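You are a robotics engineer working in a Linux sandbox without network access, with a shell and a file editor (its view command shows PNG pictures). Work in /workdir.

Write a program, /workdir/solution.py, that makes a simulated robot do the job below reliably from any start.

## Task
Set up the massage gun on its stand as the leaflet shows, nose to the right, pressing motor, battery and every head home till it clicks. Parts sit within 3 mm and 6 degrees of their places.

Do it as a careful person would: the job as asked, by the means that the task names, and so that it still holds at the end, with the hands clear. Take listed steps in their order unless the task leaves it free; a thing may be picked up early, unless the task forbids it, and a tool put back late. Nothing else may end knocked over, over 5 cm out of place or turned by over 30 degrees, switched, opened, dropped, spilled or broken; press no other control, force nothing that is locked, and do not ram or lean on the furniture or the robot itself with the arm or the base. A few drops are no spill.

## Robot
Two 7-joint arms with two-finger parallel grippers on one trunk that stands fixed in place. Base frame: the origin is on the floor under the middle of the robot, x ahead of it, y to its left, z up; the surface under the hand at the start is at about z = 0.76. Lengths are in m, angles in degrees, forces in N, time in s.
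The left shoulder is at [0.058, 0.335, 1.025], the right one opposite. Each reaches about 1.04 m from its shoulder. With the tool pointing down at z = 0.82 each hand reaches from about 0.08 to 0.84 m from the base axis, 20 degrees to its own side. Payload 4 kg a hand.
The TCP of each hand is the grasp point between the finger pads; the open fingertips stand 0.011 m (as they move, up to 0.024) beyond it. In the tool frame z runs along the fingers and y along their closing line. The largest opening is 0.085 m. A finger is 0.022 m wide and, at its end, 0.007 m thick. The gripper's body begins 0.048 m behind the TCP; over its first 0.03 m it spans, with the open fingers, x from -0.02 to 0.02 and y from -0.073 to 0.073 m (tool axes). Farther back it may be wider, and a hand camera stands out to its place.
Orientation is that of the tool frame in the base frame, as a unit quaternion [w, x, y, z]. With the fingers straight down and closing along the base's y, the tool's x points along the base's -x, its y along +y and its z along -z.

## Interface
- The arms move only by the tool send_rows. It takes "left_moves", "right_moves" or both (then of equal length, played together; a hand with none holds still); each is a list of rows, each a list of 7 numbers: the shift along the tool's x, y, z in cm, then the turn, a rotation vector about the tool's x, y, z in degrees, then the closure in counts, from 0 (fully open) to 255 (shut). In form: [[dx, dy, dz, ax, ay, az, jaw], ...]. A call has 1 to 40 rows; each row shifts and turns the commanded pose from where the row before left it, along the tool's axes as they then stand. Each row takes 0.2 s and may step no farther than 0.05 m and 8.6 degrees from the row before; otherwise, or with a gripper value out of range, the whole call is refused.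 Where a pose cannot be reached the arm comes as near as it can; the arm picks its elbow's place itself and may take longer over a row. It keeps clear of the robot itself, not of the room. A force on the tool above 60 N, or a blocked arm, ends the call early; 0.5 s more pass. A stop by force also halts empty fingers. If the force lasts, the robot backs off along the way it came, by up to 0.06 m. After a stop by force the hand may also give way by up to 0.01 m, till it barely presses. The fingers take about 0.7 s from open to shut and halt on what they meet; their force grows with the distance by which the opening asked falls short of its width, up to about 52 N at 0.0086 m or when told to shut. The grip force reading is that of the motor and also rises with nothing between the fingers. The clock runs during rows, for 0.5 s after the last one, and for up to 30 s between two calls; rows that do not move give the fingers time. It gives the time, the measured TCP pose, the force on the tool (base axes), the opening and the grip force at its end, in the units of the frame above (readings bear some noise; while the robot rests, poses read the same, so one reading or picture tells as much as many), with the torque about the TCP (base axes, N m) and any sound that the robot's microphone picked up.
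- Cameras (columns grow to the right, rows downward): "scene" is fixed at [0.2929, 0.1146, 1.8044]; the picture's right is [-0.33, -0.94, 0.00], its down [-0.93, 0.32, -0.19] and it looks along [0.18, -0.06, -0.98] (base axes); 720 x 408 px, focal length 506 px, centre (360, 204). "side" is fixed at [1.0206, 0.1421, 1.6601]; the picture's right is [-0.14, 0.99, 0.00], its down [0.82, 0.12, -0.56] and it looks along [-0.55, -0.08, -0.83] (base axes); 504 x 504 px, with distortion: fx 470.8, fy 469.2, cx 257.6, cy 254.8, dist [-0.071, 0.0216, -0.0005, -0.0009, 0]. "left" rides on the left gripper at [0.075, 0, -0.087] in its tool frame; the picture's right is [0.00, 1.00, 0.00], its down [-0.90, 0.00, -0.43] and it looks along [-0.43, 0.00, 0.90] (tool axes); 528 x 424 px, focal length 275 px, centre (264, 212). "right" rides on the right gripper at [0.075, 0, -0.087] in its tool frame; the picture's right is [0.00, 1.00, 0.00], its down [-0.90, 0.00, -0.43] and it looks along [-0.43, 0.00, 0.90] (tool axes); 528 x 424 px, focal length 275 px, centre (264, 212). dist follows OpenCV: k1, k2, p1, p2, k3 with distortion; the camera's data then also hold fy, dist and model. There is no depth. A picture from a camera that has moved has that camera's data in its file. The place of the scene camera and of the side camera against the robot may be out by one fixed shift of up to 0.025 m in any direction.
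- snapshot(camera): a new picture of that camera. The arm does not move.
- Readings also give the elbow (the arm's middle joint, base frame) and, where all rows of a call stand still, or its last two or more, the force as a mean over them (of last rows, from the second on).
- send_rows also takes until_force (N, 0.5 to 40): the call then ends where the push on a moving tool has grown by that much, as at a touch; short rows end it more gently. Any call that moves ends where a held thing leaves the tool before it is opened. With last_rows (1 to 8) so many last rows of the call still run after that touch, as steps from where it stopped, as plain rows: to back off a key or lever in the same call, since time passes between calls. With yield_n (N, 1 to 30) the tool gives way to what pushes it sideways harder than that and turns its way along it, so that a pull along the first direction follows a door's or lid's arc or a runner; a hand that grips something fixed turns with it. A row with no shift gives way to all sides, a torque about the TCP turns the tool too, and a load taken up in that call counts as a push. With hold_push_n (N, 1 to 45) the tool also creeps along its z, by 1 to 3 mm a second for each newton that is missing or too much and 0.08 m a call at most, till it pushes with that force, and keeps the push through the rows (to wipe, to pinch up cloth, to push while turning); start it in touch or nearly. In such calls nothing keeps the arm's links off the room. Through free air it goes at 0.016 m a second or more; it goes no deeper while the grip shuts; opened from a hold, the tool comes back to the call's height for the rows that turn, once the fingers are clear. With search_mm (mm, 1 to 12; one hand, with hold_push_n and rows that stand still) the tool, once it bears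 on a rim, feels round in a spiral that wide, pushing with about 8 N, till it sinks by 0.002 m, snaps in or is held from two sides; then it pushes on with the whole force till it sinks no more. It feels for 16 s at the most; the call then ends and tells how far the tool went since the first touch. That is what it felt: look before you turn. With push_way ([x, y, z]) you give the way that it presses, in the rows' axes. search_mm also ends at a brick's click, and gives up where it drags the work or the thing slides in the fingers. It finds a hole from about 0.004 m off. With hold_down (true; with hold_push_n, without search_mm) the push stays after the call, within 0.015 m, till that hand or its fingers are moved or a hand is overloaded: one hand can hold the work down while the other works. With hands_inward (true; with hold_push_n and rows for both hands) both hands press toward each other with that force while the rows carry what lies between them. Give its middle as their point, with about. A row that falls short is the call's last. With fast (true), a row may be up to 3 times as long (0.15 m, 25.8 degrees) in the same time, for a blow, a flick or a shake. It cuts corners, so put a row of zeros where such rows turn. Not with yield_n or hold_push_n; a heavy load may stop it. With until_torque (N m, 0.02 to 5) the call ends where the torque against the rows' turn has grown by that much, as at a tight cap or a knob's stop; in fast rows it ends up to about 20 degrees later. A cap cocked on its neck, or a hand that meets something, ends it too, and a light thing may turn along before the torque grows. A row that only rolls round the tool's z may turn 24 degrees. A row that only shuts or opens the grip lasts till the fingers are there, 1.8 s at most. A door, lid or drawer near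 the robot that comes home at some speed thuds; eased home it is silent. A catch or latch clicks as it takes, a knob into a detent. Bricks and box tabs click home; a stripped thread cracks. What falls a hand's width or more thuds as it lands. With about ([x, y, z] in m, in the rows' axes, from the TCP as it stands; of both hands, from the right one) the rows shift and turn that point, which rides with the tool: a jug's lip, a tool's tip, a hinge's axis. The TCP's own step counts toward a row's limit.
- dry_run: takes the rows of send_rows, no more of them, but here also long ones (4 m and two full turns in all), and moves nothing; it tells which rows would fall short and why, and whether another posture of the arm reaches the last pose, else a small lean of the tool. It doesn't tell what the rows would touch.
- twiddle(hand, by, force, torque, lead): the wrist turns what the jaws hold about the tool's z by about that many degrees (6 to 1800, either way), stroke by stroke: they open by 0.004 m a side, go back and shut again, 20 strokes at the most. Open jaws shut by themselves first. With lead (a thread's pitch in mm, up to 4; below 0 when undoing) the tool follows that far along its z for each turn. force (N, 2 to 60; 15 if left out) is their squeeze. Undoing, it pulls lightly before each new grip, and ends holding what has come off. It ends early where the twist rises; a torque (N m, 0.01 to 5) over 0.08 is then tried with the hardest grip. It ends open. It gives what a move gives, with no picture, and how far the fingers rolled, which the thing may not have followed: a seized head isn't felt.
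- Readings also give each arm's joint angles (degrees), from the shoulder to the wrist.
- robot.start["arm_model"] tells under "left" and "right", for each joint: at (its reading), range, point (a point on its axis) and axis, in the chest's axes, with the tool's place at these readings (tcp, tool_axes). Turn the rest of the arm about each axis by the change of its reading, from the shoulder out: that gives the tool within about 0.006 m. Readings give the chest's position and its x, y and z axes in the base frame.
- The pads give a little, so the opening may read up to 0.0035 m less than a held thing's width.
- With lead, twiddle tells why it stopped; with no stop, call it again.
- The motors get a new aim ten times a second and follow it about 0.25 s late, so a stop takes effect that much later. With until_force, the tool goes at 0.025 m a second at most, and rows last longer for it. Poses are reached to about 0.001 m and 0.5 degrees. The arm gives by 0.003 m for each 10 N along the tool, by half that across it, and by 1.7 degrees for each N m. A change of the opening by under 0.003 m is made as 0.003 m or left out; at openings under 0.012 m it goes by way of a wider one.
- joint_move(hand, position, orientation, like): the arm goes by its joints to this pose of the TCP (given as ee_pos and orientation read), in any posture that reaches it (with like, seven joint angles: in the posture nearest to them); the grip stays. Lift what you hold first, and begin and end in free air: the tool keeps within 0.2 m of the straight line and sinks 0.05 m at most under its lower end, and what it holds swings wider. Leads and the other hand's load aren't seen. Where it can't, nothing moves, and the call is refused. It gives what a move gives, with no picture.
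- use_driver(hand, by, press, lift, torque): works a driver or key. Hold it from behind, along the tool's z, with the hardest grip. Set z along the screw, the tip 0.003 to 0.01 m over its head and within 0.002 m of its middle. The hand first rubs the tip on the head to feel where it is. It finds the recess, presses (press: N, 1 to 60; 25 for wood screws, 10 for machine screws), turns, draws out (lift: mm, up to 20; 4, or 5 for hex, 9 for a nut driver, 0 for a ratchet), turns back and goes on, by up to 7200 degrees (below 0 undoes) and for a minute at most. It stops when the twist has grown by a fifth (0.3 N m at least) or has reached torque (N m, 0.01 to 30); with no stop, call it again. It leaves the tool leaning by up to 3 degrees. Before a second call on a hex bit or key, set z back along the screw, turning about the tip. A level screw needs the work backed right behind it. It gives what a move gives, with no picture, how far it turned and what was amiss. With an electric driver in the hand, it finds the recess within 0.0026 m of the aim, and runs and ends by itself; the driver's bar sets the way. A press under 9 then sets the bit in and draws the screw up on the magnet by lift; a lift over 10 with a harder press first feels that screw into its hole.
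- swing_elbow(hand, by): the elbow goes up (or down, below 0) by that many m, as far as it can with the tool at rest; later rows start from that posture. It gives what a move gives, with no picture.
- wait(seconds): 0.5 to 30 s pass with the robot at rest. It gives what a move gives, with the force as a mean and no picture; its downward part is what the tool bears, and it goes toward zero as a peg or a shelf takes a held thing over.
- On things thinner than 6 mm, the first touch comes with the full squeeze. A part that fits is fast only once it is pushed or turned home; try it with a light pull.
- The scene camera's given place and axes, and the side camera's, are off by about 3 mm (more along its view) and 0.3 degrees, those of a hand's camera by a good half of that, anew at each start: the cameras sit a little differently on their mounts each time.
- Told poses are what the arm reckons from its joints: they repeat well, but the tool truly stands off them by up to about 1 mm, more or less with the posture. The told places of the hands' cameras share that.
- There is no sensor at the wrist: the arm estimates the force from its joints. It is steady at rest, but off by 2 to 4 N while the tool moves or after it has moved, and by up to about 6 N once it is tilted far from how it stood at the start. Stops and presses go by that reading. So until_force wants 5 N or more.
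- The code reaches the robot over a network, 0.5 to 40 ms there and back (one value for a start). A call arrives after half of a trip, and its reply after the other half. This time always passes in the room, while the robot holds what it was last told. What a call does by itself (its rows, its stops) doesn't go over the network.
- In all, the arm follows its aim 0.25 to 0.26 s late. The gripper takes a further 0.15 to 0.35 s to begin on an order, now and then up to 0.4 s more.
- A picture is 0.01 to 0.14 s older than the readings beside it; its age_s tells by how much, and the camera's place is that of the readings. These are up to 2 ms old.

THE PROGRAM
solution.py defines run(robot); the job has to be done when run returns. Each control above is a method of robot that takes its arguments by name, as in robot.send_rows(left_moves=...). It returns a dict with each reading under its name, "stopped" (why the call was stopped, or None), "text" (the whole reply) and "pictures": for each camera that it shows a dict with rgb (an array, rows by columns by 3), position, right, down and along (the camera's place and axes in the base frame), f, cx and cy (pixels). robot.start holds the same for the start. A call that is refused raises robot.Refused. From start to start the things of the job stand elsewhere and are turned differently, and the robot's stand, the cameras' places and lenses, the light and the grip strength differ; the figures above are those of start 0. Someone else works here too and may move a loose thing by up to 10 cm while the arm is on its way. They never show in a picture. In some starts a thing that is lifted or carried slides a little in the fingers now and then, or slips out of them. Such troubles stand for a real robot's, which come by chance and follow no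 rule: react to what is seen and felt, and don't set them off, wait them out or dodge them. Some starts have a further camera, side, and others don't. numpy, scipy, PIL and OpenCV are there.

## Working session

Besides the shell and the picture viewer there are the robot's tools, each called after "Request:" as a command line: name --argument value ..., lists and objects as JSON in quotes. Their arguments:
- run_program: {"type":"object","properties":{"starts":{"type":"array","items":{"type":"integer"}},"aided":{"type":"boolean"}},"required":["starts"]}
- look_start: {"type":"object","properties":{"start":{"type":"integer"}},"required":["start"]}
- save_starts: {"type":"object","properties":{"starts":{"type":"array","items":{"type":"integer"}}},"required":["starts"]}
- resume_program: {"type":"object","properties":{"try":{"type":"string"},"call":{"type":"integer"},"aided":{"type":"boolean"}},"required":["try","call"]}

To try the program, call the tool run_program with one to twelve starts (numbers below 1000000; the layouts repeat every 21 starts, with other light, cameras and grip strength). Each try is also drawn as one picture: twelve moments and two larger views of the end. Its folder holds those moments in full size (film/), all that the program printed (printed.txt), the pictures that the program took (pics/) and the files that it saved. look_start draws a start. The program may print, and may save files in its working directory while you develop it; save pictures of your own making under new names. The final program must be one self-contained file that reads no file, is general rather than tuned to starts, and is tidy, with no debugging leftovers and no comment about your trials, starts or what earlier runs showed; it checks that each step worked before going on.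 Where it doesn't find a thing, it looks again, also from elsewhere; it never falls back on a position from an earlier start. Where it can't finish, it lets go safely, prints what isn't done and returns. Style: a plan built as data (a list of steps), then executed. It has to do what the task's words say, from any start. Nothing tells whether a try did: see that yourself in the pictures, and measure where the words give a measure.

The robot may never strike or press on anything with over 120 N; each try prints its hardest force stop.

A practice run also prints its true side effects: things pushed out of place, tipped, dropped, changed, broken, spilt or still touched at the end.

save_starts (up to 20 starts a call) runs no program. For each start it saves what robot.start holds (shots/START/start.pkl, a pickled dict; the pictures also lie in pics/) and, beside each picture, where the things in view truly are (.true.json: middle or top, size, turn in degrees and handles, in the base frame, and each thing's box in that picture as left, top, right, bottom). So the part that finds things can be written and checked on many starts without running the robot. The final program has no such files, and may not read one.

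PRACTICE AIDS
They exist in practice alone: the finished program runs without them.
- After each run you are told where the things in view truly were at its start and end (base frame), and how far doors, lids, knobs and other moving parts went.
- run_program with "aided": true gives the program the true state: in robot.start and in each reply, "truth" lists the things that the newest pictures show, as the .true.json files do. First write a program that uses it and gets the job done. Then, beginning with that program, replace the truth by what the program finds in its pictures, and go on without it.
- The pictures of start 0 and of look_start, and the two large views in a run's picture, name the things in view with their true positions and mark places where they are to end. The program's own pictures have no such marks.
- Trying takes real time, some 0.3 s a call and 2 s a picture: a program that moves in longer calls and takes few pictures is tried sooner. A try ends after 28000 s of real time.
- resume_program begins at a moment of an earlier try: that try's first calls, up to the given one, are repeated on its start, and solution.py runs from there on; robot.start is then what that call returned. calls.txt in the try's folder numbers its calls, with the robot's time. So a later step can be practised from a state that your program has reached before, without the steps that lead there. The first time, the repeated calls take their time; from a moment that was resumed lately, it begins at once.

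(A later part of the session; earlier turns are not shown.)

```bash
cd /workdir; cat src/g_job.py
```

```text
# ----------------------------------------------------------------- the job

ATTEMPTS = 9
TOLERANCE = (0.003, 6)
TOUCH_FORCE, PRESS_FORCES = 9, (20, 30, 40)
ARM_GIVE = 0.0012
TRIES = np.array([0 * Z] + [0.0017 * direction(azimuth, 0) for azimuth in (0, 180, 60, 240, 120, 300)])
PIN, PIN_DEPTH = fingertip(0) - 0.006, 6
PIN_LEANS = ((50, 18), (75, 20), (60, 9), (0, 10), (0, 0))
STAND_PLACE = (0, -24, BOARD_HEIGHT)


def deviation(pose, goal, part):
    """How far a part at a pose is from a goal, in m and in degrees."""
    error = inverse(nearest_alike(goal, part.at(pose))) @ pose
    return np.linalg.norm(moved(error, part.middle) - part.middle), np.degrees(np.linalg.norm(twist_of(error)[3:]))


class Job:
    """The steps of the plan, and the handling that they share."""

    def __init__(self, robot):
        self.rig = Rig(robot)
        self.eyes, self.world = Eyes(self.rig), self.rig.world
        self.failed_grips = []
        self.doubted = {}
        self.outdated = False

    # Taking and leaving things.

    def grasp(self, move, views):
        """Comes up to a part, makes sure that it is still there and closes on it."""
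        rig, side, part = self.rig, move.side, self.world[move.name]
        tool = part.pose @ move.grip
        rig.grip(side, move.opening)
        if not rig.travel(side, backed_off(tool, Z, move.run_up), [tool, shift(move.lift) @ tool],
                          clear_way=other(side) not in rig.loads):
            self.failed_grips.append(tool)
            raise Trouble(f"there is no way to the {part.name}")
        view = rig.picture(side)
        found = fit([settled(part)], [*views, view], self.eyes.others(part.name), FINE[2:])[0].body
        evidence = find_edges(found, view, self.eyes.others(part.name), 2 * MM).evidence
        if len(evidence) > 10 and evidence.mean() < 0 and not (
                part.name in self.doubted and apart(self.doubted[part.name], part) < 0.005):
            self.doubted[part.name] = part
            rig.nudge(side, 0.04 * Z, until_force=TOUCH_FORCE)
            raise Trouble(f"the {part.name} isn't where it was")
        self.eyes.update(found)
        tool = view.as_told(found.pose) @ move.grip
        rig.slide(side, backed_off(tool, Z, move.run_up))
        rig.slide(side, tool, 0.005, until_force=TOUCH_FORCE)
        there = np.linalg.norm(rig.tool(side)[:3, 3] - tool[:3, 3]) < 0.004
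        if not there or abs(rig.grip(side, 0) - move.width) > 0.006:
            self.failed_grips.append(tool)
            self.let_go(side, Z, move.opening)
            raise Trouble(f"the fingers missed the {part.name}")

    def take(self, move, views):
        rig, side = self.rig, move.side
        self.grasp(move, views)
        if not rig.nudge(side, move.lift, 0.005, until_force=25) and self.holds(side):
            self.failed_grips.append(rig.tool(side))
            rig.slide(side, self.world[move.name].pose @ move.grip, 0.005, until_force=TOUCH_FORCE)
            self.let_go(side, Z, move.opening)
            raise Trouble(f"the {move.name} doesn't come free")
        rig.loads[side] = self.world.pop(move.name).at(inverse(move.grip))
        self.expect_load(side)

    def shove(self, move):
        """Pushes a part aside with shut fingers."""
        rig, side, part = self.rig, move.side, self.world[move.name]
        rig.grip(side, 0)
        if not rig.travel(side, backed_off(move.tool, Z), [move.tool, shift(move.offset) @ move.tool]):
            raise Trouble(f"there is no way to the {part.name}")
        if rig.slide(side, move.tool, 0.005, until_force=TOUCH_FORCE):
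            rig.nudge(side, move.offset + 0.004 * unit(move.offset), 0.003, until_force=TOUCH_FORCE)
            self.world[part.name] = part.at(shift(move.offset) @ part.pose)
        rig.slide(side, backed_off(rig.tool(side), Z), 0.005, until_force=15)
        rig.grip(side, WIDEST / 2)

    def holds(self, side):
        self.rig.settle()
        return self.rig.width(side) > 0.008

    def expect_load(self, side):
        if not self.holds(side):
            raise Trouble(f"the {self.rig.loads[side].name} has slipped out of the fingers")

    def let_go(self, side, up, opening):
        """Opens the fingers and draws them back."""
        rig = self.rig
        rig.slide(side, rig.tool(side))
        rig.grip(side, opening)
        rig.slide(side, backed_off(rig.aims[side], up), 0.005, until_force=15)

    def release(self, side, up, extra):
        part = self.rig.load(side)
        self.let_go(side, up, self.rig.width(side) + extra)
        del self.rig.loads[side]
        self.world[part.name] = part

    def carry(self, side, goal, up):
        """Takes the held part to just short of a goal; gives the tool's pose at the goal, or None."""
        tool = Planner(self.rig, self.rig.load(side)).setting(side, goal, up)
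        if tool is None or not self.rig.travel(side, shift(BACK_OFF * up) @ tool, [tool]):
            return None
        self.expect_load(side)
        return tool

    def lay_down(self, side, first_choice=()):
        """Leaves the held part in the open."""
        planner = Planner(self.rig, self.rig.load(side))
        for rest in itertools.chain(first_choice, planner.rests(), planner.rests(makeshift=True)):
            tool = self.carry(side, rest, Z)
            if tool is not None:
                self.rig.slide(side, shift(0.012 * Z) @ tool, 0.005, until_force=TOUCH_FORCE)
                if not self.rig.now["stopped"]:
                    self.rig.slide(side, shift(-0.02 * Z) @ tool, 0.0015, until_force=6)
                self.expect_load(side)
                self.release(side, Z, 0.02)
                return
        raise Trouble(f"there is nowhere to leave the {self.rig.loads[side].name}")

    # Putting a part in its place.

    def watch(self, side, place):
        """Pictures of a held part over its socket, by its own hand and, if it finds a place, by the other."""
        rig, part = self.rig, self.rig.load(side)
        own = rig.picture(side)
        mouth = place @ shift(SOCKETS[part.name][1] * MM * Z)
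        rim = [0.015 * direction(azimuth, 0) + 0.002 * Z for azimuth in range(0, 360, 60)]
        points = np.vstack([moved(mouth, rim), moved(part.pose, rim), moved(part.pose, np.add(rim, 0.02 * Z))])
        lowered = rig.hand(side, shift(-BACK_OFF * place[:3, 2]) @ rig.tool(side))
        try:
            return [own, self.eyes.close_view(points, [other(side)], 0.2, self.eyes.others() + rig.limb(side)[:3] + [lowered],
                                              [own], lowest=15, keep_clear=[lowered, LITTER], clear_way=False)]
        except Trouble:
            return [own]

    def line_up(self, side, views, guess):
        """Measures the held part and its socket; gives the tool's pose with the part home."""
        rig, part = self.rig, self.rig.load(side)
        held, host = self.eyes.measure(side, views, guess)
        if host.quality < 0:
            self.outdated = True
            raise Trouble(f"the {host.body.name} isn't where it was")
        if held.quality < 0:
            raise Trouble(f"the {part.name} can't be made out in the fingers")
        seen = part.at(views[0].as_told(held.body.pose))
        rig.loads[side] = part.at(inverse(rig.tool(side)) @ seen.pose)
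        distance, angle = deviation(seen.pose, part.pose, part)
        if distance > 0.005 or angle > 8:
            raise Trouble(f"the {part.name} has slid in the fingers")
        return nearest_alike(views[0].as_told(place_of(part.name, self.world)), seen) @ inverse(rig.loads[side].pose)

    def steady(self, sides, hands=()):
        """Takes hold of the seated motor and points its nose the right way; gives the hand that holds it."""
        rig, motor = self.rig, self.world["motor"]
        move = Planner(rig, motor, besides=hands).best(motor.pose, Z, sides)
        if move is None:
            raise Trouble("there is no room to hold the motor")
        self.grasp(move._replace(lift=0 * Z), [])
        held = self.world["motor"].pose
        goal, pose = (frame(pose[:3, 2], self.world["stand"].pose[:3, 0], pose[:3, 3]) for pose in (held, motor.pose))
        rig.slide(move.side, goal @ inverse(held) @ rig.aims[move.side], until_force=15)
        self.eyes.update(motor.at(pose))
        return move.side

    def enter(self, side, home, up, depth):
        """Lowers the held part into its socket, trying round about if it meets the rim; tells whether it is in."""
        rig = self.rig
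        for offset in TRIES @ frame(up, X + Y, 0)[:3, :3].T:
            rig.slide(side, shift(offset + (depth + 0.005) * up) @ home)
            rig.slide(side, shift(offset - TOUCH_FORCE * ARM_GIVE * up) @ home, 0.002, until_force=TOUCH_FORCE)
            if self.short_of(side, home, up) < depth - 0.004:
                return True
        return False

    def short_of(self, side, home, up):
        return (self.rig.tool(side)[:3, 3] - home[:3, 3]) @ up

    def press(self, side, home, up, clicks, braces):
        """Pushes the held part ever harder till it clicks or, if it has no click, bottoms; tells whether it did.

        A hand that braces the work pushes back as far, since the arms give.
        """
        rig, name = self.rig, self.rig.loads[side].name
        start = rig.tool(side)

        def is_home():
            return abs(self.short_of(side, home, up)) < 0.003 if name == "handle" else rig.clicks > clicks

        for force in PRESS_FORCES[:1] if name == "handle" else PRESS_FORCES:
            aside = np.linalg.norm(np.cross(rig.tool(side)[:3, 3] - start[:3, 3], up))
            bent = np.degrees(np.linalg.norm(twist_of(inverse(start) @ rig.tool(side))[3:]))
            if is_home() or aside > 0.007 or bent > 1.8 and not braces:
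                break
            reach = max(0, self.short_of(side, home, up)) + force * ARM_GIVE + 0.004
            rig.push({side: -reach * up, **dict.fromkeys(braces, reach * up)}, force)
        return is_home()

    def insert(self, side):
        """Puts the held part in its place and lets go of it.

        One that stands well in its socket but doesn't click is left there, to be taken by a better grip.
        """
        rig, name = self.rig, self.rig.loads[side].name
        place, depth = place_of(name, self.world), SOCKETS[name][1] * MM
        up = place[:3, 2]
        if self.carry(side, place, up) is None:
            self.lay_down(side)
            raise Trouble(f"the {name} can't be put in as it is held")
        views = self.watch(side, place)
        home, clicks, braces = self.line_up(side, views, self.eyes.find_held(side, views)), rig.clicks, []
        try:
            rig.slide(side, shift((depth + 0.009) * up) @ home, 0.005, until_force=TOUCH_FORCE)
            views = [rig.picture(camera) for camera in (side, other(side))[:len(views)]]
            home = self.line_up(side, views, rig.load(side))
            if name == "ball":
                before = self.world["motor"].pose
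                braces.append(self.steady([other(side)], [rig.hand(side, home), rig.hand(side)]))
                home = self.world["motor"].pose @ inverse(before) @ home
            up = place_of(name, self.world)[:3, 2]
            if not self.enter(side, home, up, depth):
                raise Trouble(f"the {name} doesn't find its way in")
            is_home = self.press(side, home, up, clicks, braces)
            if is_home or not braces and self.short_of(side, home, up) < depth / 2:
                self.release(side, up, RELEASE)
            if not is_home:
                raise Trouble(f"the {name} doesn't go home")
        except Trouble:
            if side in rig.loads:
                self.pull_back(side, home, up, depth)
            raise
        finally:
            for brace in braces:
                self.let_go(brace, Z, WIDEST)
        self.eyes.seated.append(name)
        self.eyes.update(self.world[name].at(nearest_alike(place_of(name, self.world), self.world[name])))

    def pull_back(self, side, home, up, depth):
        """Draws the held part away from its socket, or leaves it there if it sticks."""
        self.rig.slide(side, shift(BACK_OFF * up) @ home, 0.005, until_force=20)
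        if self.short_of(side, home, up) < depth - 0.004 and self.holds(side):
            self.release(side, up, RELEASE)

    def advance(self, name):
        """One move towards getting a part home."""
        for side, load in list(self.rig.loads.items()):
            if load.name == name:
                return self.insert(side)
            self.lay_down(side)
        views = self.eyes.inspect(name)
        sides = SIDES if name != "ball" else ["right" if self.world["motor"].pose[1, 0] < 0 else "left"]
        move, direct = next_move(self.rig, name, sides, self.eyes.loose(), self.failed_grips)
        if move is None:
            raise Trouble(f"no grasp gets at the {name}")
        if isinstance(move, Shove):
            return self.shove(move)
        self.take(move, views if move.name == name else self.eyes.inspect(move.name))
        return self.insert(move.side) if direct else self.lay_down(move.side, [move.goal])

    def recover(self):
        for side in list(self.rig.loads):
            if not self.holds(side):
                self.eyes.forget(self.rig.load(side))
                del self.rig.loads[side]
                self.rig.grip(side, WIDEST / 2)
        if self.outdated:
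            self.outdated = False
            self.eyes.survey()

    # Turning the stand, with the shut fingers of both hands as pins in its two wells.

    def sweep(self, goal):
        """Poses by which the stand turns to a goal with most room around it."""
        stand, board = self.world["stand"], self.world["board"]
        bodies = self.rig.things(("stand", "board"))[1:] + [Body("holders", board.solids[1:], board.pose)]
        edge = stand.solids[0].skin(0.012)
        shares = np.linspace(0, 1, 61)
        turned = between(pose_of(stand.pose[:3, :3], 0), pose_of(goal[:3, :3], 0), shares)
        best, most = None, 0.003
        for u, v in itertools.product((0, -12, 12), (0, -12, 12, -24, -36, -48)):
            bulge = np.sqrt(np.abs(np.sin(np.pi * shares)))[:, None] * (board.pose[:3, :3] @ [u * MM, v * MM, 0])
            poses = turned.copy()
            poses[:, :3, 3] = np.linspace(stand.pose[:3, 3], goal[:3, 3], len(shares)) + bulge
            room = clearance(bodies, moved(poses[4:], edge)).min() - 0.05 * np.hypot(u, v) * MM
            if room > most and moved(inverse(board.pose), poses[:, :3, 3])[:, 1].min() > -0.07:
                best, most = poses, room
        if best is None:
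            raise Trouble("there is no room to turn the stand")
        return best

    def pin_paths(self, side, track):
        """Ways to lead shut fingers along a track: the tool's poses, and the arm's postures at some of them."""
        rig, sign = self.rig, 1 if side == "left" else -1
        for (inward, lean), outward in itertools.product(PIN_LEANS, (90, 60, 120, 30, 150, 0, 180)):
            attitude = frame(direction(-inward * sign, lean - 90), direction(outward * sign, 0), 0) @ shift(-PIN * Z)
            path = np.array([shift(point) @ attitude for point in track])
            if hand_clearance(rig.things(["stand"]), path, 0).min() > 0.008:
                for posture in itertools.islice(rig.reaches(side, shift(BACK_OFF * Z) @ path[0], path[::7]), 1):
                    yield path, [rig.arms[side].solve(tool, posture) for tool in path[::7]]

    def poise(self, wells):
        """Takes the hands to above the wells; gives paths for them along as much of the wells' way as has room."""
        rig = self.rig
        for side in SIDES:
            rig.park(side)
            rig.grip(side, 0)
        for share in (1, 0.6, 0.3):
            tracks = wells[np.linspace(0, share * (len(wells) - 1), 36).round().astype(int)].swapaxes(0, 1)
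            for (left, lefts), (right, rights) in itertools.product(*map(self.pin_paths, SIDES, tracks)):
                paths = dict(zip(SIDES, (left, right)))
                if all(rig.room("right", b[None], rig.limb("left", a), 0.04)[0] > 0.03 for a, b in zip(lefts, rights)):
                    if not all(rig.travel(side, shift(BACK_OFF * Z) @ path[0], path[::7], clear_way=False)
                               for side, path in paths.items()):
                        break
                    return paths
        raise Trouble("there is no way to the stand's wells")

    def swivel(self, goal):
        """Turns the stand towards a goal, as far as that goes without crossing the hands; gives about its pose."""
        rig, poses = self.rig, self.sweep(goal)
        wells = moved(poses, [(x * MM, y * MM, (STAND_HEIGHT - PIN_DEPTH) * MM) for x, y, _ in WELLS.values()])
        wells = wells[:, np.argsort(-wells[len(poses) // 4, :, 1])]
        crossed = (wells[:, 0, 1] - wells[:, 1, 1] < -0.02) & (np.arange(len(poses)) > len(poses) // 4)
        paths = self.poise(wells[:crossed.argmax()] if crossed.any() else wells)
        try:
            for side, path in paths.items():
                rig.slide(side, path[0], 0.005, until_force=12)
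                if self.short_of(side, path[0], Z) > 0.005:
                    raise Trouble("the fingers missed the stand's wells")
            rig.follow(paths)
        finally:
            for side in SIDES:
                rig.slide(side, rig.tool(side))
                rig.nudge(side, BACK_OFF * Z, 0.005)
                rig.grip(side, WIDEST / 2)
        tips = [moved(rig.tool(side), PIN * Z) - BACK_OFF * Z for side in SIDES]
        return poses[np.linalg.norm(wells - tips, axis=-1).sum(-1).argmin()]

    # The steps.

    def survey(self, _):
        self.eyes.survey()

    def face(self, _):
        """Turns the stand round if it stands so that the gun's nose wouldn't point to the right."""
        if angle_between(self.world["stand"].pose[:3, 0], -Y) < 20:
            return
        goal = self.world["board"].pose @ shift(np.array(STAND_PLACE) * MM)
        for _ in range(5):
            try:
                self.eyes.follow_stand(self.swivel(goal))
            except Trouble:
                self.eyes.survey()
            if angle_between(self.world["stand"].pose[:3, 0], -Y) < 10:
                return
        raise Trouble("it still stands askew")

    def install(self, name):
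        """Gets a part home, and first what takes it if that has come adrift."""
        self.failed_grips.clear()
        trouble = "it took too many moves"
        for _ in range(ATTEMPTS):
            if name in self.eyes.seated:
                return
            if SOCKETS[name][0] not in ["stand", *self.eyes.seated]:
                self.install(SOCKETS[name][0])
            try:
                self.advance(name)
            except Trouble as latest:
                trouble = str(latest)
                self.recover()
        if name not in self.eyes.seated:
            raise Trouble(trouble)

    def mend(self, _):
        """Looks the set over, puts back what has come out and points the nose again if it has turned."""
        self.eyes.look_over()
        for name in PARTS:
            self.install(name)
        if angle_between(self.world["motor"].pose[:3, 0], self.world["stand"].pose[:3, 0]) > 3:
            self.let_go(self.steady(SIDES), Z, WIDEST)
            self.eyes.look_over()

    def withdraw(self, _):
        for side in list(self.rig.loads):
            self.lay_down(side)
        for side in SIDES:
            self.rig.park(side)

    def check(self, _):
        amiss = [name for name in PARTS if name not in self.eyes.seated or np.greater(
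            deviation(self.world[name].pose, place_of(name, self.world), self.world[name]), TOLERANCE).any()]
        if amiss:
            raise Trouble("out of place: " + ", ".join(amiss))


PLAN = [
    ("survey", "table"),
    ("face", "stand"),
    ("install", "battery"),
    ("install", "handle"),
    ("install", "motor"),
    ("install", "ball"),
    *(("install", head) for head in ("fork", "wedge", "thumb", "cushion", "bullet", "flat")),
    ("mend", "set"),
    ("withdraw", "hands"),
    ("check", "set"),
]


def run(robot):
    job = Job(robot)
    for action, thing in PLAN:
        try:
            getattr(job, action)(thing)
        except Exception as trouble:
            print(f"Not done: {action} the {thing} ({trouble}).")
```

```bash
cd /workdir; cat src/d_rig.py; cat src/f_eyes.py
```

```text
# ---------------------------------------------------------------- moving

ARM_RADIUS = 0.06
PARKING = {"left": (0.42, 0.5, 1.1), "right": (0.42, -0.5, 1.1)}
FIXTURES = [
    Body("table", [block((330, 1500), (-1500, 1500), (-100, 0))], shift([0, 0, TABLE_Z])),
    Body("trunk", [block((-200, 190), (-480, 480), (500, 770)), block((-120, 30), (-70, 70), (700, 1900))],
         np.eye(4)),
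]


def other(side):
    return SIDES[1 - SIDES.index(side)]


def between(start, end, shares):
    """Poses on the straight way from one pose to another."""
    step = twist_of(inverse(start) @ end)
    return np.array([start @ twist(step * share) for share in shares])


class Rig:
    """The robot, what it holds and what it knows to stand around it."""

    def __init__(self, robot):
        self.robot, self.now = robot, robot.start
        chest = np.array(self.now["chest position"])
        self.arms = {side: Arm(self.now["arm_model"][side], chest) for side in SIDES}
        self.lenses = {side: Lens() for side in SIDES}
        self.aims = {side: self.tool(side) for side in SIDES}
        self.jaws = {side: 0 for side in SIDES}
        self.loads = {}
        self.world = {}
        self.clicks = 0
        self.random = np.random.default_rng(0)

    def tool(self, side):
        w, x, y, z = self.now[side + "_orientation"]
        return pose_of(Rotation.from_quat([x, y, z, w]).as_matrix(), self.now[side + "_ee_pos"])

    def posture(self, side):
        return np.radians(self.now[side + "_joint angles"])

    def width(self, side):
        return float(np.clip(self.now[side + "_width"], 0, WIDEST))

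    def force(self, side):
        return np.array(self.now[side + "_contact_force"])

    def hand(self, side, tool=None):
        solids = hand_model(round(self.width(side) / MM))[0]
        return Body("hand", solids, self.tool(side) if tool is None else tool)

    def pads(self, side):
        return self.tool(side) @ shift((fingertip(self.width(side)) - 0.008) * Z)

    def load(self, side):
        """The held part where it is now."""
        return self.loads[side].at(self.tool(side) @ self.loads[side].pose)

    def limb(self, side, posture=None):
        """An arm with its hand and its load, as bodies; or the bare arm in another posture."""
        if posture is not None:
            return [self.hand(side, self.arms[side].forward(posture[None])[0][0])] + self.arms[side].links(posture)
        held = [self.load(side)] if side in self.loads else []
        return [self.hand(side)] + self.arms[side].links(self.posture(side)) + held

    def in_sight(self, side):
        """What a hand's camera may see of the robot: its own fingers and palm, and the other arm."""
        hand = self.hand(side)
        held = [self.load(side)] if side in self.loads else []
        return [Body("hand", hand.solids[:7], hand.pose), *held, *self.limb(other(side))]

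    def things(self, without=()):
        return FIXTURES + [body for name, body in self.world.items() if name not in without]

    def call(self, control, **arguments):
        try:
            self.now = getattr(self.robot, control)(**arguments)
        except self.robot.Refused as refusal:
            raise Trouble(f"{control} was refused: {refusal}") from refusal
        self.clicks += any(sound in self.now["text"].partition("heard")[2] for sound in ("snap", "click"))
        return self.now

    def settle(self, seconds=0.5):
        return self.call("wait", seconds=seconds)

    def picture(self, side):
        self.settle()
        return View(self.robot.snapshot(camera=side)["pictures"][side], self.lenses[side], self.in_sight(side))

    def grip(self, side, width):
        """Drives the fingers to an opening; 0 is the hardest grip."""
        self.jaws[side] = int(np.clip(round((WIDEST - width) / WIDTH_PER_COUNT), 0, 255))
        self.call("send_rows", **{side + "_moves": [[0.0] * 6 + [self.jaws[side]]]})
        return self.width(side)

    def rows(self, side, poses):
        steps = [twist_of(inverse(a) @ b) for a, b in zip([self.aims[side], *poses], poses)]
        return [[*map(float, s[:3] * 100), *map(float, np.degrees(s[3:])), self.jaws[side]] for s in steps]

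    def follow(self, paths, **options):
        """Leads one hand or both through poses; tells whether they got to the end."""
        moves = {side + "_moves": self.rows(side, poses) for side, poses in paths.items()}
        reply = self.call("send_rows", **moves, **options)
        arrived = not reply["stopped"] and "out of reach" not in reply["text"]
        for side, poses in paths.items():
            self.aims[side] = poses[-1] if arrived else self.tool(side)
        return arrived

    def slide(self, side, goal, stride=0.015, **options):
        """Moves a hand along a straight line; tells whether it got to the end."""
        step = twist_of(inverse(self.aims[side]) @ goal)
        count = int(min(40, 1 + max(np.linalg.norm(step[:3]) / stride, np.linalg.norm(step[3:]) / 0.08)))
        return self.follow({side: between(self.aims[side], goal, np.arange(1, count + 1) / count)}, **options)

    def nudge(self, side, offset, stride=0.015, **options):
        return self.slide(side, shift(offset) @ self.aims[side], stride, **options)

    def push(self, offsets, force):
        """Shifts one hand or both slowly till a force is met."""
        shares = np.arange(1, 21) / 20
        self.follow({side: [shift(share * offset) @ self.aims[side] for share in shares]
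                     for side, offset in offsets.items()}, until_force=force)

    def room(self, side, postures, bodies, reach=0.02):
        """The room around an arm, its hand and its load in each of a stack of postures."""
        arm = self.arms[side]
        tools = arm.forward(postures)[0]
        room = np.minimum(hand_clearance(bodies, tools, self.width(side), reach),
                          clearance(bodies, arm.bones(postures), reach + ARM_RADIUS) - ARM_RADIUS)
        if side in self.loads:
            load = self.loads[side]
            room = np.minimum(room, clearance(bodies, moved(tools @ load.pose, load.corners[::3]), reach))
        return room

    def leg_is_clear(self, side, start, end, margins):
        count = int(np.abs(end - start).max() / 0.03) + 3
        postures = np.linspace(start, end, count)
        for sample in (postures[count // 2::5], postures):
            least_room, least_gap = margins(sample)
            if (self.room(side, sample, self.things()) < least_room).any():
                return False
            if (self.room(side, sample, self.limb(other(side)), 0.04) < least_gap).any():
                return False
        return True

    def route(self, side, goal):
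        """Postures by which an arm gets to a posture without touching anything, or None."""
        arm, start = self.arms[side], self.posture(side)
        ends = np.array([start, goal])
        rooms = np.array([self.room(side, ends, self.things()), self.room(side, ends, self.limb(other(side)), 0.04)])
        if (rooms[:, 1] <= [0, 0.025]).any():
            return None

        def margins(wanted, postures):
            """The room asked of things and of the other arm; near a cramped end, little more than there is."""
            places = arm.forward(np.vstack([ends, postures]))[0][:, :3, 3]
            distances = np.linalg.norm(places[2:] - places[:2, None], axis=-1)
            ramps = (rooms - 0.2 * np.abs(rooms) - MM)[..., None] + 0.1 * distances
            return np.minimum(ramps.min(1), [[wanted], [0.015 + wanted]])

        def displaced(posture, offset=0 * Z, back=0.0):
            tool = arm.forward(posture[None])[0][0]
            return arm.solve(shift(offset) @ tool @ shift(-back * Z), posture)

        def detours():
            yield []
            for height in (0.03, 0.06, 0.1, 0.16, 0.24):
                ups = [displaced(posture, height * Z - height / 4 * X) for posture in (start, ends.mean(0), goal)]
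                backs = [displaced(posture, back=height) for posture in ends]
                yield from ([ups[1]], [ups[0]], [ups[2]], [ups[0], ups[2]], ups, backs[:1], backs[1:], backs)
            for _ in range(25):
                outs = [displaced(posture, self.random.normal(0.06 * Z, 0.04), 0.03) for posture in ends]
                middle = ends.mean(0) + self.random.normal(0, 0.35, 7)
                yield [outs[0], np.clip(middle, arm.limits[:, 0] + 0.1, arm.limits[:, 1] - 0.1), outs[1]]

        for wanted in (0.015, 0.006):
            for vias in detours():
                stops = [start, *vias, goal]
                if all(stop is not None for stop in stops) and all(self.leg_is_clear(
                        side, a, b, functools.partial(margins, wanted)) for a, b in zip(stops, stops[1:])):
                    return stops
        return None

    def swing(self, side, start, end):
        """One leg of a route, in halves where the tool would sag or stray much; tells whether it ended as planned."""
        tools = self.arms[side].forward(np.linspace(start, end, 9))[0]
        way = tools[:, :3, 3]
        stray = np.linalg.norm(way - np.linspace(way[0], way[-1], 9), axis=1).max()
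        if stray > 0.12 or way[:, 2].min() < way[[0, -1], 2].min() - 0.025:
            return self.swing(side, start, (start + end) / 2) and self.swing(side, (start + end) / 2, end)
        x, y, z, w = Rotation.from_matrix(tools[-1, :3, :3]).as_quat().tolist()
        try:
            self.call("joint_move", hand=side, position=way[-1].tolist(), orientation=[w, x, y, z],
                      like=np.degrees(end).tolist())
        except Trouble:
            self.lead(side, start, end)
        arrived = np.linalg.norm(self.tool(side)[:3, 3] - way[-1]) < 0.005 and not self.now["stopped"]
        self.aims[side] = tools[-1] if arrived else self.tool(side)
        if self.now["stopped"]:
            raise Trouble(f"the {side} arm was stopped on its way")
        return arrived and np.abs(self.posture(side) - end).max() < 0.5

    def lead(self, side, start, end):
        """Leads the tool by rows along the way that it has between two postures."""
        tools = self.arms[side].forward(np.linspace(start, end, 17))[0]
        steps = np.array([twist_of(inverse(a) @ b) for a, b in zip(tools, tools[1:])])
        count = int(16 * max(np.linalg.norm(steps[:, :3], axis=1).max() / 0.025,
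                             np.linalg.norm(steps[:, 3:], axis=1).max() / 0.09, np.abs(end - start).max() / 1.6)) + 2
        tools = self.arms[side].forward(np.linspace(start, end, count))[0]
        if self.slide(side, tools[0]):
            all(self.follow({side: tools[first:first + 40]}) for first in range(1, count, 40))

    def effort(self, side, postures, start=None):
        """How far it is from a posture to others."""
        change = np.abs(postures - (self.posture(side) if start is None else start))
        return 0.25 * change.max(-1) + 0.05 * change.sum(-1)

    def reaches(self, side, tool, then=()):
        """Postures for a tool pose, easiest first, from which further poses can be reached too."""
        arm = self.arms[side]
        postures, strain = (v[0] for v in arm.postures(tool[None]))
        costs = strain + self.effort(side, postures)
        for i in np.argsort(costs)[:6]:
            posture = arm.solve(tool, postures[i]) if np.isfinite(costs[i]) else None
            if posture is not None and all(arm.solve(later, posture) is not None for later in then):
                yield posture

    def travel(self, side, tool, then=(), clear_way=True):
        """Takes a hand to a pose through free air; the other one makes way if it has to."""
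        for _ in range(3):
            routes = (self.route(side, posture) for posture in itertools.islice(self.reaches(side, tool, then), 3))
            stops = next(filter(None, routes), None)
            if stops is None:
                break
            if all(self.swing(side, start, end) for start, end in zip(stops, stops[1:])):
                return True
        return clear_way and self.make_way(side) and self.travel(side, tool, then, False)

    def make_way(self, side):
        """Gets the other arm out of an arm's way; tells whether that was still to be done and went well."""
        if np.linalg.norm(self.tool(other(side))[:3, 3] - PARKING[other(side)]) < 0.02:
            return False
        return self.park(other(side)) or self.park(side) and self.park(other(side))

    def park(self, side):
        """Takes a hand up and out to its own side."""
        tools = np.array([frame(direction(0, -pitch), direction(heading, 0), PARKING[side])
                          for heading in range(15, 360, 30) for pitch in (90, 60)])
        postures, strain = self.arms[side].postures(tools)
        order = np.argsort((strain + self.effort(side, postures)).min(1))
        return any(self.travel(side, tools[i], clear_way=False) for i in order[:4])

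    def free_places(self, side, postures, keep_clear, clear_way):
        """The numbers of the postures in which an arm has room all round."""
        checks = [(self.things(), 0.018), (keep_clear, 0.035), ([] if clear_way else self.limb(other(side)), 0.035)]
        for first in range(0, len(postures), 30):
            numbers = np.arange(first, min(first + 30, len(postures)))
            for bodies, margin in checks:
                if len(numbers):
                    numbers = numbers[self.room(side, postures[numbers], bodies, margin + MM) > margin]
            yield from numbers

    def look(self, sides, target, eyes, costs, keep_clear=(), clear_way=True):
        """A picture of a point from the handiest of some places."""
        cameras = [frame(target - eye, np.cross(target - eye, Z + 1e-3 * X), eye) @ turn(Z, roll) @ turn(X, -10)
                   for eye in eyes for roll in range(0, 360, 30)]
        tools = np.array(cameras) @ inverse(CAMERA_MOUNT)
        options = []
        for side in sides:
            postures, strain = self.arms[side].postures(tools)
            totals = np.repeat(costs, 12)[:, None] + 0.5 * strain + self.effort(side, postures)
            best = np.arange(len(tools)), totals.argmin(1)
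            order = [i for i in np.argsort(totals[best])[:900] if np.isfinite(totals[best][i])]
            free = self.free_places(side, postures[best][order], keep_clear, clear_way)
            options += [(totals[best][order[i]], side, order[i]) for i in itertools.islice(free, 6)]
        for number, (_, side, i) in enumerate(sorted(options)):
            if self.travel(side, tools[i], clear_way=clear_way and number < 2):
                return self.picture(side)
        raise Trouble("there is no place to look from")
# ------------------------------------------------- keeping track of things

WIDE = (0.04, 0.025, 0.016)
LEVEL = leeway((15, 15, 0.3), (0.05, 0.05, 10))
# Each large thing's pieces, those that it is searched by, the height of its foot in mm and its likely headings.
SCENERY = {
    "stand": (stand_solids(), range(1, 12, 2), BOARD_HEIGHT, range(0, 360, 5)),
    "board": (board_solids(), [0], 0, range(-180, 0, 3)),
    "box": (box_solids(), [0, 1], 0, range(-90, 90, 6)),
    "leaflet": (leaflet_solids(), [0], 0, range(-150, -30, 4)),
}
EASIEST_FIRST = ("flat", "bullet", "fork", "wedge", "thumb", "motor", "cushion", "handle", "battery", "ball")
# Where the left camera looks from, and at what, to see the whole table; the right one mirrors it.
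OVERVIEWS = np.array([[(0.62, 0.1, 1.24), (0.66, 0.12, 0.78)], [(0.38, 0.2, 1.25), (0.68, 0.18, 0.78)],
                      [(0.6, 0.5, 1.22), (0.72, 0.25, 0.78)]])
UNSEEN = Body("unseen", [block((400, 740), (-900, 900), (0, 170)), block((740, 1300), (-900, 900), (0, 280))],
              shift(TABLE_Z * Z))
SIGHT_LINES = np.array([direction(a, e) for a in range(0, 360, 30) for e in (20, 35, 50, 65)] + [direction(0, 88)])
LITTER = Body("litter", [block((400, 1300), (-900, 900), (0, 45))], shift(TABLE_Z * Z))
HOST_GIVE = {"handle": leeway((0.6, 0.6, 0.3), (0.3, 0.3, 0.01)), "motor": leeway((1.5, 1.5, 0.5), (0.6, 0.6, 5))}
SEATED = leeway(2, (2, 2, 10))
# How a part may slip between the pads, in the tool's axes: a little, and by the steps that are tried besides.
PINCHED, PINCHED_BALL = leeway((3, 0.5, 3), (2, 6, 2)), leeway((3, 0.5, 3), 6)
SMALL_SLIPS = ([turn(Y, way * angle) for angle in (10, 20, 32) for way in (1, -1)]
               + [shift(way * 0.007 * axis) for axis in (X, Z) for way in (1, -1)])
LARGE_SLIPS = [shift([x * MM, 0, z * MM]) @ turn(Y, angle) for x in range(-24, 25, 12) for z in range(-12, 25, 12)
               for angle in (0, 22, -22, 45, -45, 70, -70)]


def apart(a, b):
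    return np.linalg.norm(a.centre() - b.centre())


def play(part, pads):
    """The leeway of a part that is pinched between pads at a pose."""
    axes = part.pose[:3, :3].T @ pads[:3, :3]
    lever = np.cross(np.eye(3), moved(inverse(pads), part.centre())).T
    give = np.block([[axes, axes @ lever], [np.zeros((3, 3)), axes]]) @ (PINCHED_BALL if part.name == "ball" else PINCHED)
    return np.diag([1, 1, 1, 1, 1, 0.1 if part.name == "thumb" else 1]) @ give


class Eyes:
    """Keeps what the rig knows of the things up to date."""

    def __init__(self, rig):
        self.rig, self.world = rig, rig.world
        self.seated = []
        self.last_seen = {}

    def others(self, *names):
        return [body for name, body in self.world.items() if name not in names and body.solids[0].paint]

    def loose(self):
        return [name for name in PARTS if name in self.world and name not in self.seated]

    def update(self, body):
        """Takes a thing's new pose; what is seated on it goes along."""
        before, self.world[body.name] = self.world.get(body.name), body
        for rider in (self.world[name] for name in self.seated if SOCKETS[name][0] == body.name):
            self.update(rider.at(body.pose @ inverse(before.pose) @ rider.pose))

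    def forget(self, part):
        self.last_seen[part.name] = ground(part.centre(), self.others(part.name)) + 0.02 * Z
        self.world.pop(part.name, None)

    def close_view(self, points, sides, distance, hiding, earlier=(), lowest=30, **options):
        """A picture of some points from where the bodies hide least of them, unlike the earlier views."""
        target = (points.min(0) + points.max(0)) / 2
        eyes, costs = [], []
        for line in SIGHT_LINES[SIGHT_LINES[:, 2] > np.sin(np.radians(lowest))]:
            eye = target + distance * line
            lengths = np.linalg.norm(points - eye, axis=1)
            hidden = np.mean(first_hits(hiding, eye, unit(points - eye))[0] < lengths - 0.002)
            alike = sum(2 * max(0, 1 - angle_between(line, view.eye - target) / 60) for view in earlier)
            for stretch in (1, 1.3, 1.7):
                eyes.append(target + distance * stretch * line)
                costs.append(4 * hidden + alike + stretch - 1)
        return self.rig.look(sides, target, eyes, costs, **options)

    def close_views(self, body, count, sides=SIDES, distance=0.19, earlier=()):
        points = moved(body.pose, body.corners[::len(body.corners) // 40 + 1])
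        views = list(earlier)
        for _ in range(count):
            views.append(self.close_view(points, sides, distance, self.others(body.name), views, keep_clear=[LITTER]))
        return views

    def overviews(self, scatter):
        """Pictures of the whole table, taken from well above whatever may stand on it."""
        views = []
        for side, mirror in zip(SIDES, ([1, 1, 1], [1, -1, 1])):
            for eye, target in OVERVIEWS * mirror:
                offsets = self.rig.random.normal(0, scatter, 3) + np.r_[[0 * Z], 0.05 * np.eye(3), -0.05 * np.eye(3)]
                views.append(self.rig.look([side], target, eye + offsets, np.sign(np.arange(len(offsets))), [UNSEEN]))
        return views

    def find_large(self, name, views):
        solids, marks, foot, headings = SCENERY[name]
        known = [self.world[earlier] for earlier in itertools.takewhile(name.__ne__, SCENERY) if earlier in self.world]
        guesses = search(views, Body(name, solids), [solids[i] for i in marks], TABLE_Z + foot * MM, headings, known)
        return best_fit([(guess, LEVEL) for guess in guesses], views, known, (WIDE, FINE[:4]))

    def find_part(self, name, views, near=None):
        found = locate(self.world.get(name) or Body(name, part_solids(name)), views, self.others(name), near)
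        if found and found.quality > 0:
            self.world[name] = found.body

    def survey(self):
        """Finds everything on the table, and learns from the stand's rings how the cameras sit."""
        views = []
        if not self.world:
            self.world["unseen"] = UNSEEN
        for scatter in (0, 0.03, 0.05):
            views += self.overviews(scatter)
            stand = self.find_large("stand", views)
            if stand and stand.quality > LIKELY:
                break
        else:
            raise Trouble("the stand is nowhere to be seen")
        self.world.pop("unseen", None)
        self.update(stand.body)
        balance(views, stand.body)
        for name in list(SCENERY)[1:]:
            found = self.find_large(name, views)
            if found:
                self.world[name] = found.body
        self.world.update({heap.name: heap for heap in heaps(views, self.world["board"])})
        self.verify(views)
        held = [load.name for load in self.rig.loads.values()]
        for name in EASIEST_FIRST:
            if name not in self.seated + held:
                self.find_part(name, views)
        for side in SIDES:
            views += self.close_views(self.world["stand"], 2, [side], 0.25)
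        self.update(fit([(self.world["stand"], LEVEL)], views, self.others("stand"), FINE, calibrate=True)[0].body)
        self.update(fit([(self.world["board"], LEVEL)], views, self.others("board"), FINE)[0].body)

    def verify(self, views):
        """Measures the seated parts; one that even a closer look doesn't bear out is lost, with what it carries."""
        for name in list(self.seated):
            part = self.world[name]
            found = fit([(part, SEATED)], views, self.others(name), FINE)[0]
            if found.quality < FAIR:
                found = fit([(part, SEATED)], self.close_views(part, 2), self.others(name), FINE)[0]
            if found.quality < 0 or SOCKETS[name][0] not in ["stand", *self.seated]:
                self.seated.remove(name)
                self.forget(part)
            else:
                self.update(found.body)

    def look_over(self):
        """Measures the stand and all that is seated on it."""
        views = self.close_views(self.world["stand"], 3, distance=0.3)
        self.update(fit([(self.world["stand"], STEADY)], views, self.others("stand"), FINE)[0].body)
        self.verify(views)

    def search_near(self, name):
        if name in self.last_seen:
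            area = Body(name, [block((-80, 80), (-80, 80), (0, 20))], shift(self.last_seen[name]))
            self.find_part(name, self.close_views(area, 3, distance=0.34), self.last_seen[name])

    def search_everywhere(self, name):
        self.find_part(name, self.overviews(0.03))

    def inspect(self, name):
        """Measures a loose part from close by, searching ever more widely if it isn't where it was."""
        for find, enough in ((None, LIKELY), (self.search_near, LIKELY / 2), (self.search_everywhere, LIKELY / 2)):
            if find:
                find(name)
            for _ in range(2):
                guess = self.world.get(name)
                if guess is None:
                    break
                views = self.close_views(guess, 2)
                found = locate(guess, views, self.others(name), guess.centre())
                if found is None or found.quality < enough:
                    self.forget(guess)
                    break
                self.world[name] = found.body
                if apart(found.body, guess) < 0.03:
                    self.check_neighbours(found.body, views)
                    return views
        raise Trouble(f"the {name} is nowhere to be seen")

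    def check_neighbours(self, part, views):
        for neighbour in [self.world[name] for name in self.loose() if name != part.name]:
            if apart(neighbour, part) < 0.12:
                found = locate(neighbour, views, self.others(neighbour.name), neighbour.centre())
                if found and found.quality > FAIR:
                    self.update(found.body)

    def follow_stand(self, guess):
        """Measures the stand and the board after the stand was pushed to about some pose."""
        self.update(self.world["stand"].at(guess))
        views = self.close_views(self.world["stand"], 3, distance=0.27)
        guesses = [(self.world["stand"].at(guess @ turn(Z, angle)), LEVEL) for angle in (0, 10, -10)]
        found = best_fit(guesses, views, self.others("stand"), (WIDE[1:], FINE))
        if found.quality < FAIR:
            return self.survey()
        self.update(found.body)
        self.update(fit([(self.world["board"], LEVEL)], views, self.others("board"), FINE)[0].body)

    def find_held(self, side, views):
        """How a part sits in the fingers, out of which it may have slid a little or far."""
        part, pads = self.rig.load(side), self.rig.pads(side)
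        host = self.world[SOCKETS[part.name][0]]

        def judge(found):
            """What a guess hides of the host counts against it."""
            hiding = self.others(host.name) + [found.body]
            return found._replace(evidence=found.evidence + sum(
                find_edges(host, view, hiding, 2 * MM).evidence.sum() for view in views))

        def tried(slips, rounds, scale):
            guesses = [part.at(pads @ slip @ inverse(pads) @ part.pose) for slip in slips]
            return best_fit([(guess, scale * play(guess, pads)) for guess in guesses], views, self.others(), rounds, judge)

        best = tried([np.eye(4)], [FINE[1:-1]], 1)
        for slips, rounds, scale in ((SMALL_SLIPS, [FINE[1:-1]], 1), (LARGE_SLIPS, (COARSE, FINE), 2)):
            found = tried(slips, rounds, scale)
            if found.evidence > best.evidence + 8:
                best = found
            if best.quality > LIKELY:
                break
        return best.body

    def measure(self, side, views, part):
        """Fits a held part together with what takes it; gives the fits of both."""
        host = SOCKETS[part.name][0]
        for names in dict.fromkeys([("stand",), tuple(dict.fromkeys(["stand", host]))]):
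            guesses = [(self.world[name], HOST_GIVE.get(name, STEADY)) for name in names]
            held, *hosts = fit([(part, play(part, self.rig.pads(side)) / 2), *guesses], views, self.others(*names), FINE[1:])
            for found in hosts:
                self.update(found.body)
        return held, hosts[-1]
```

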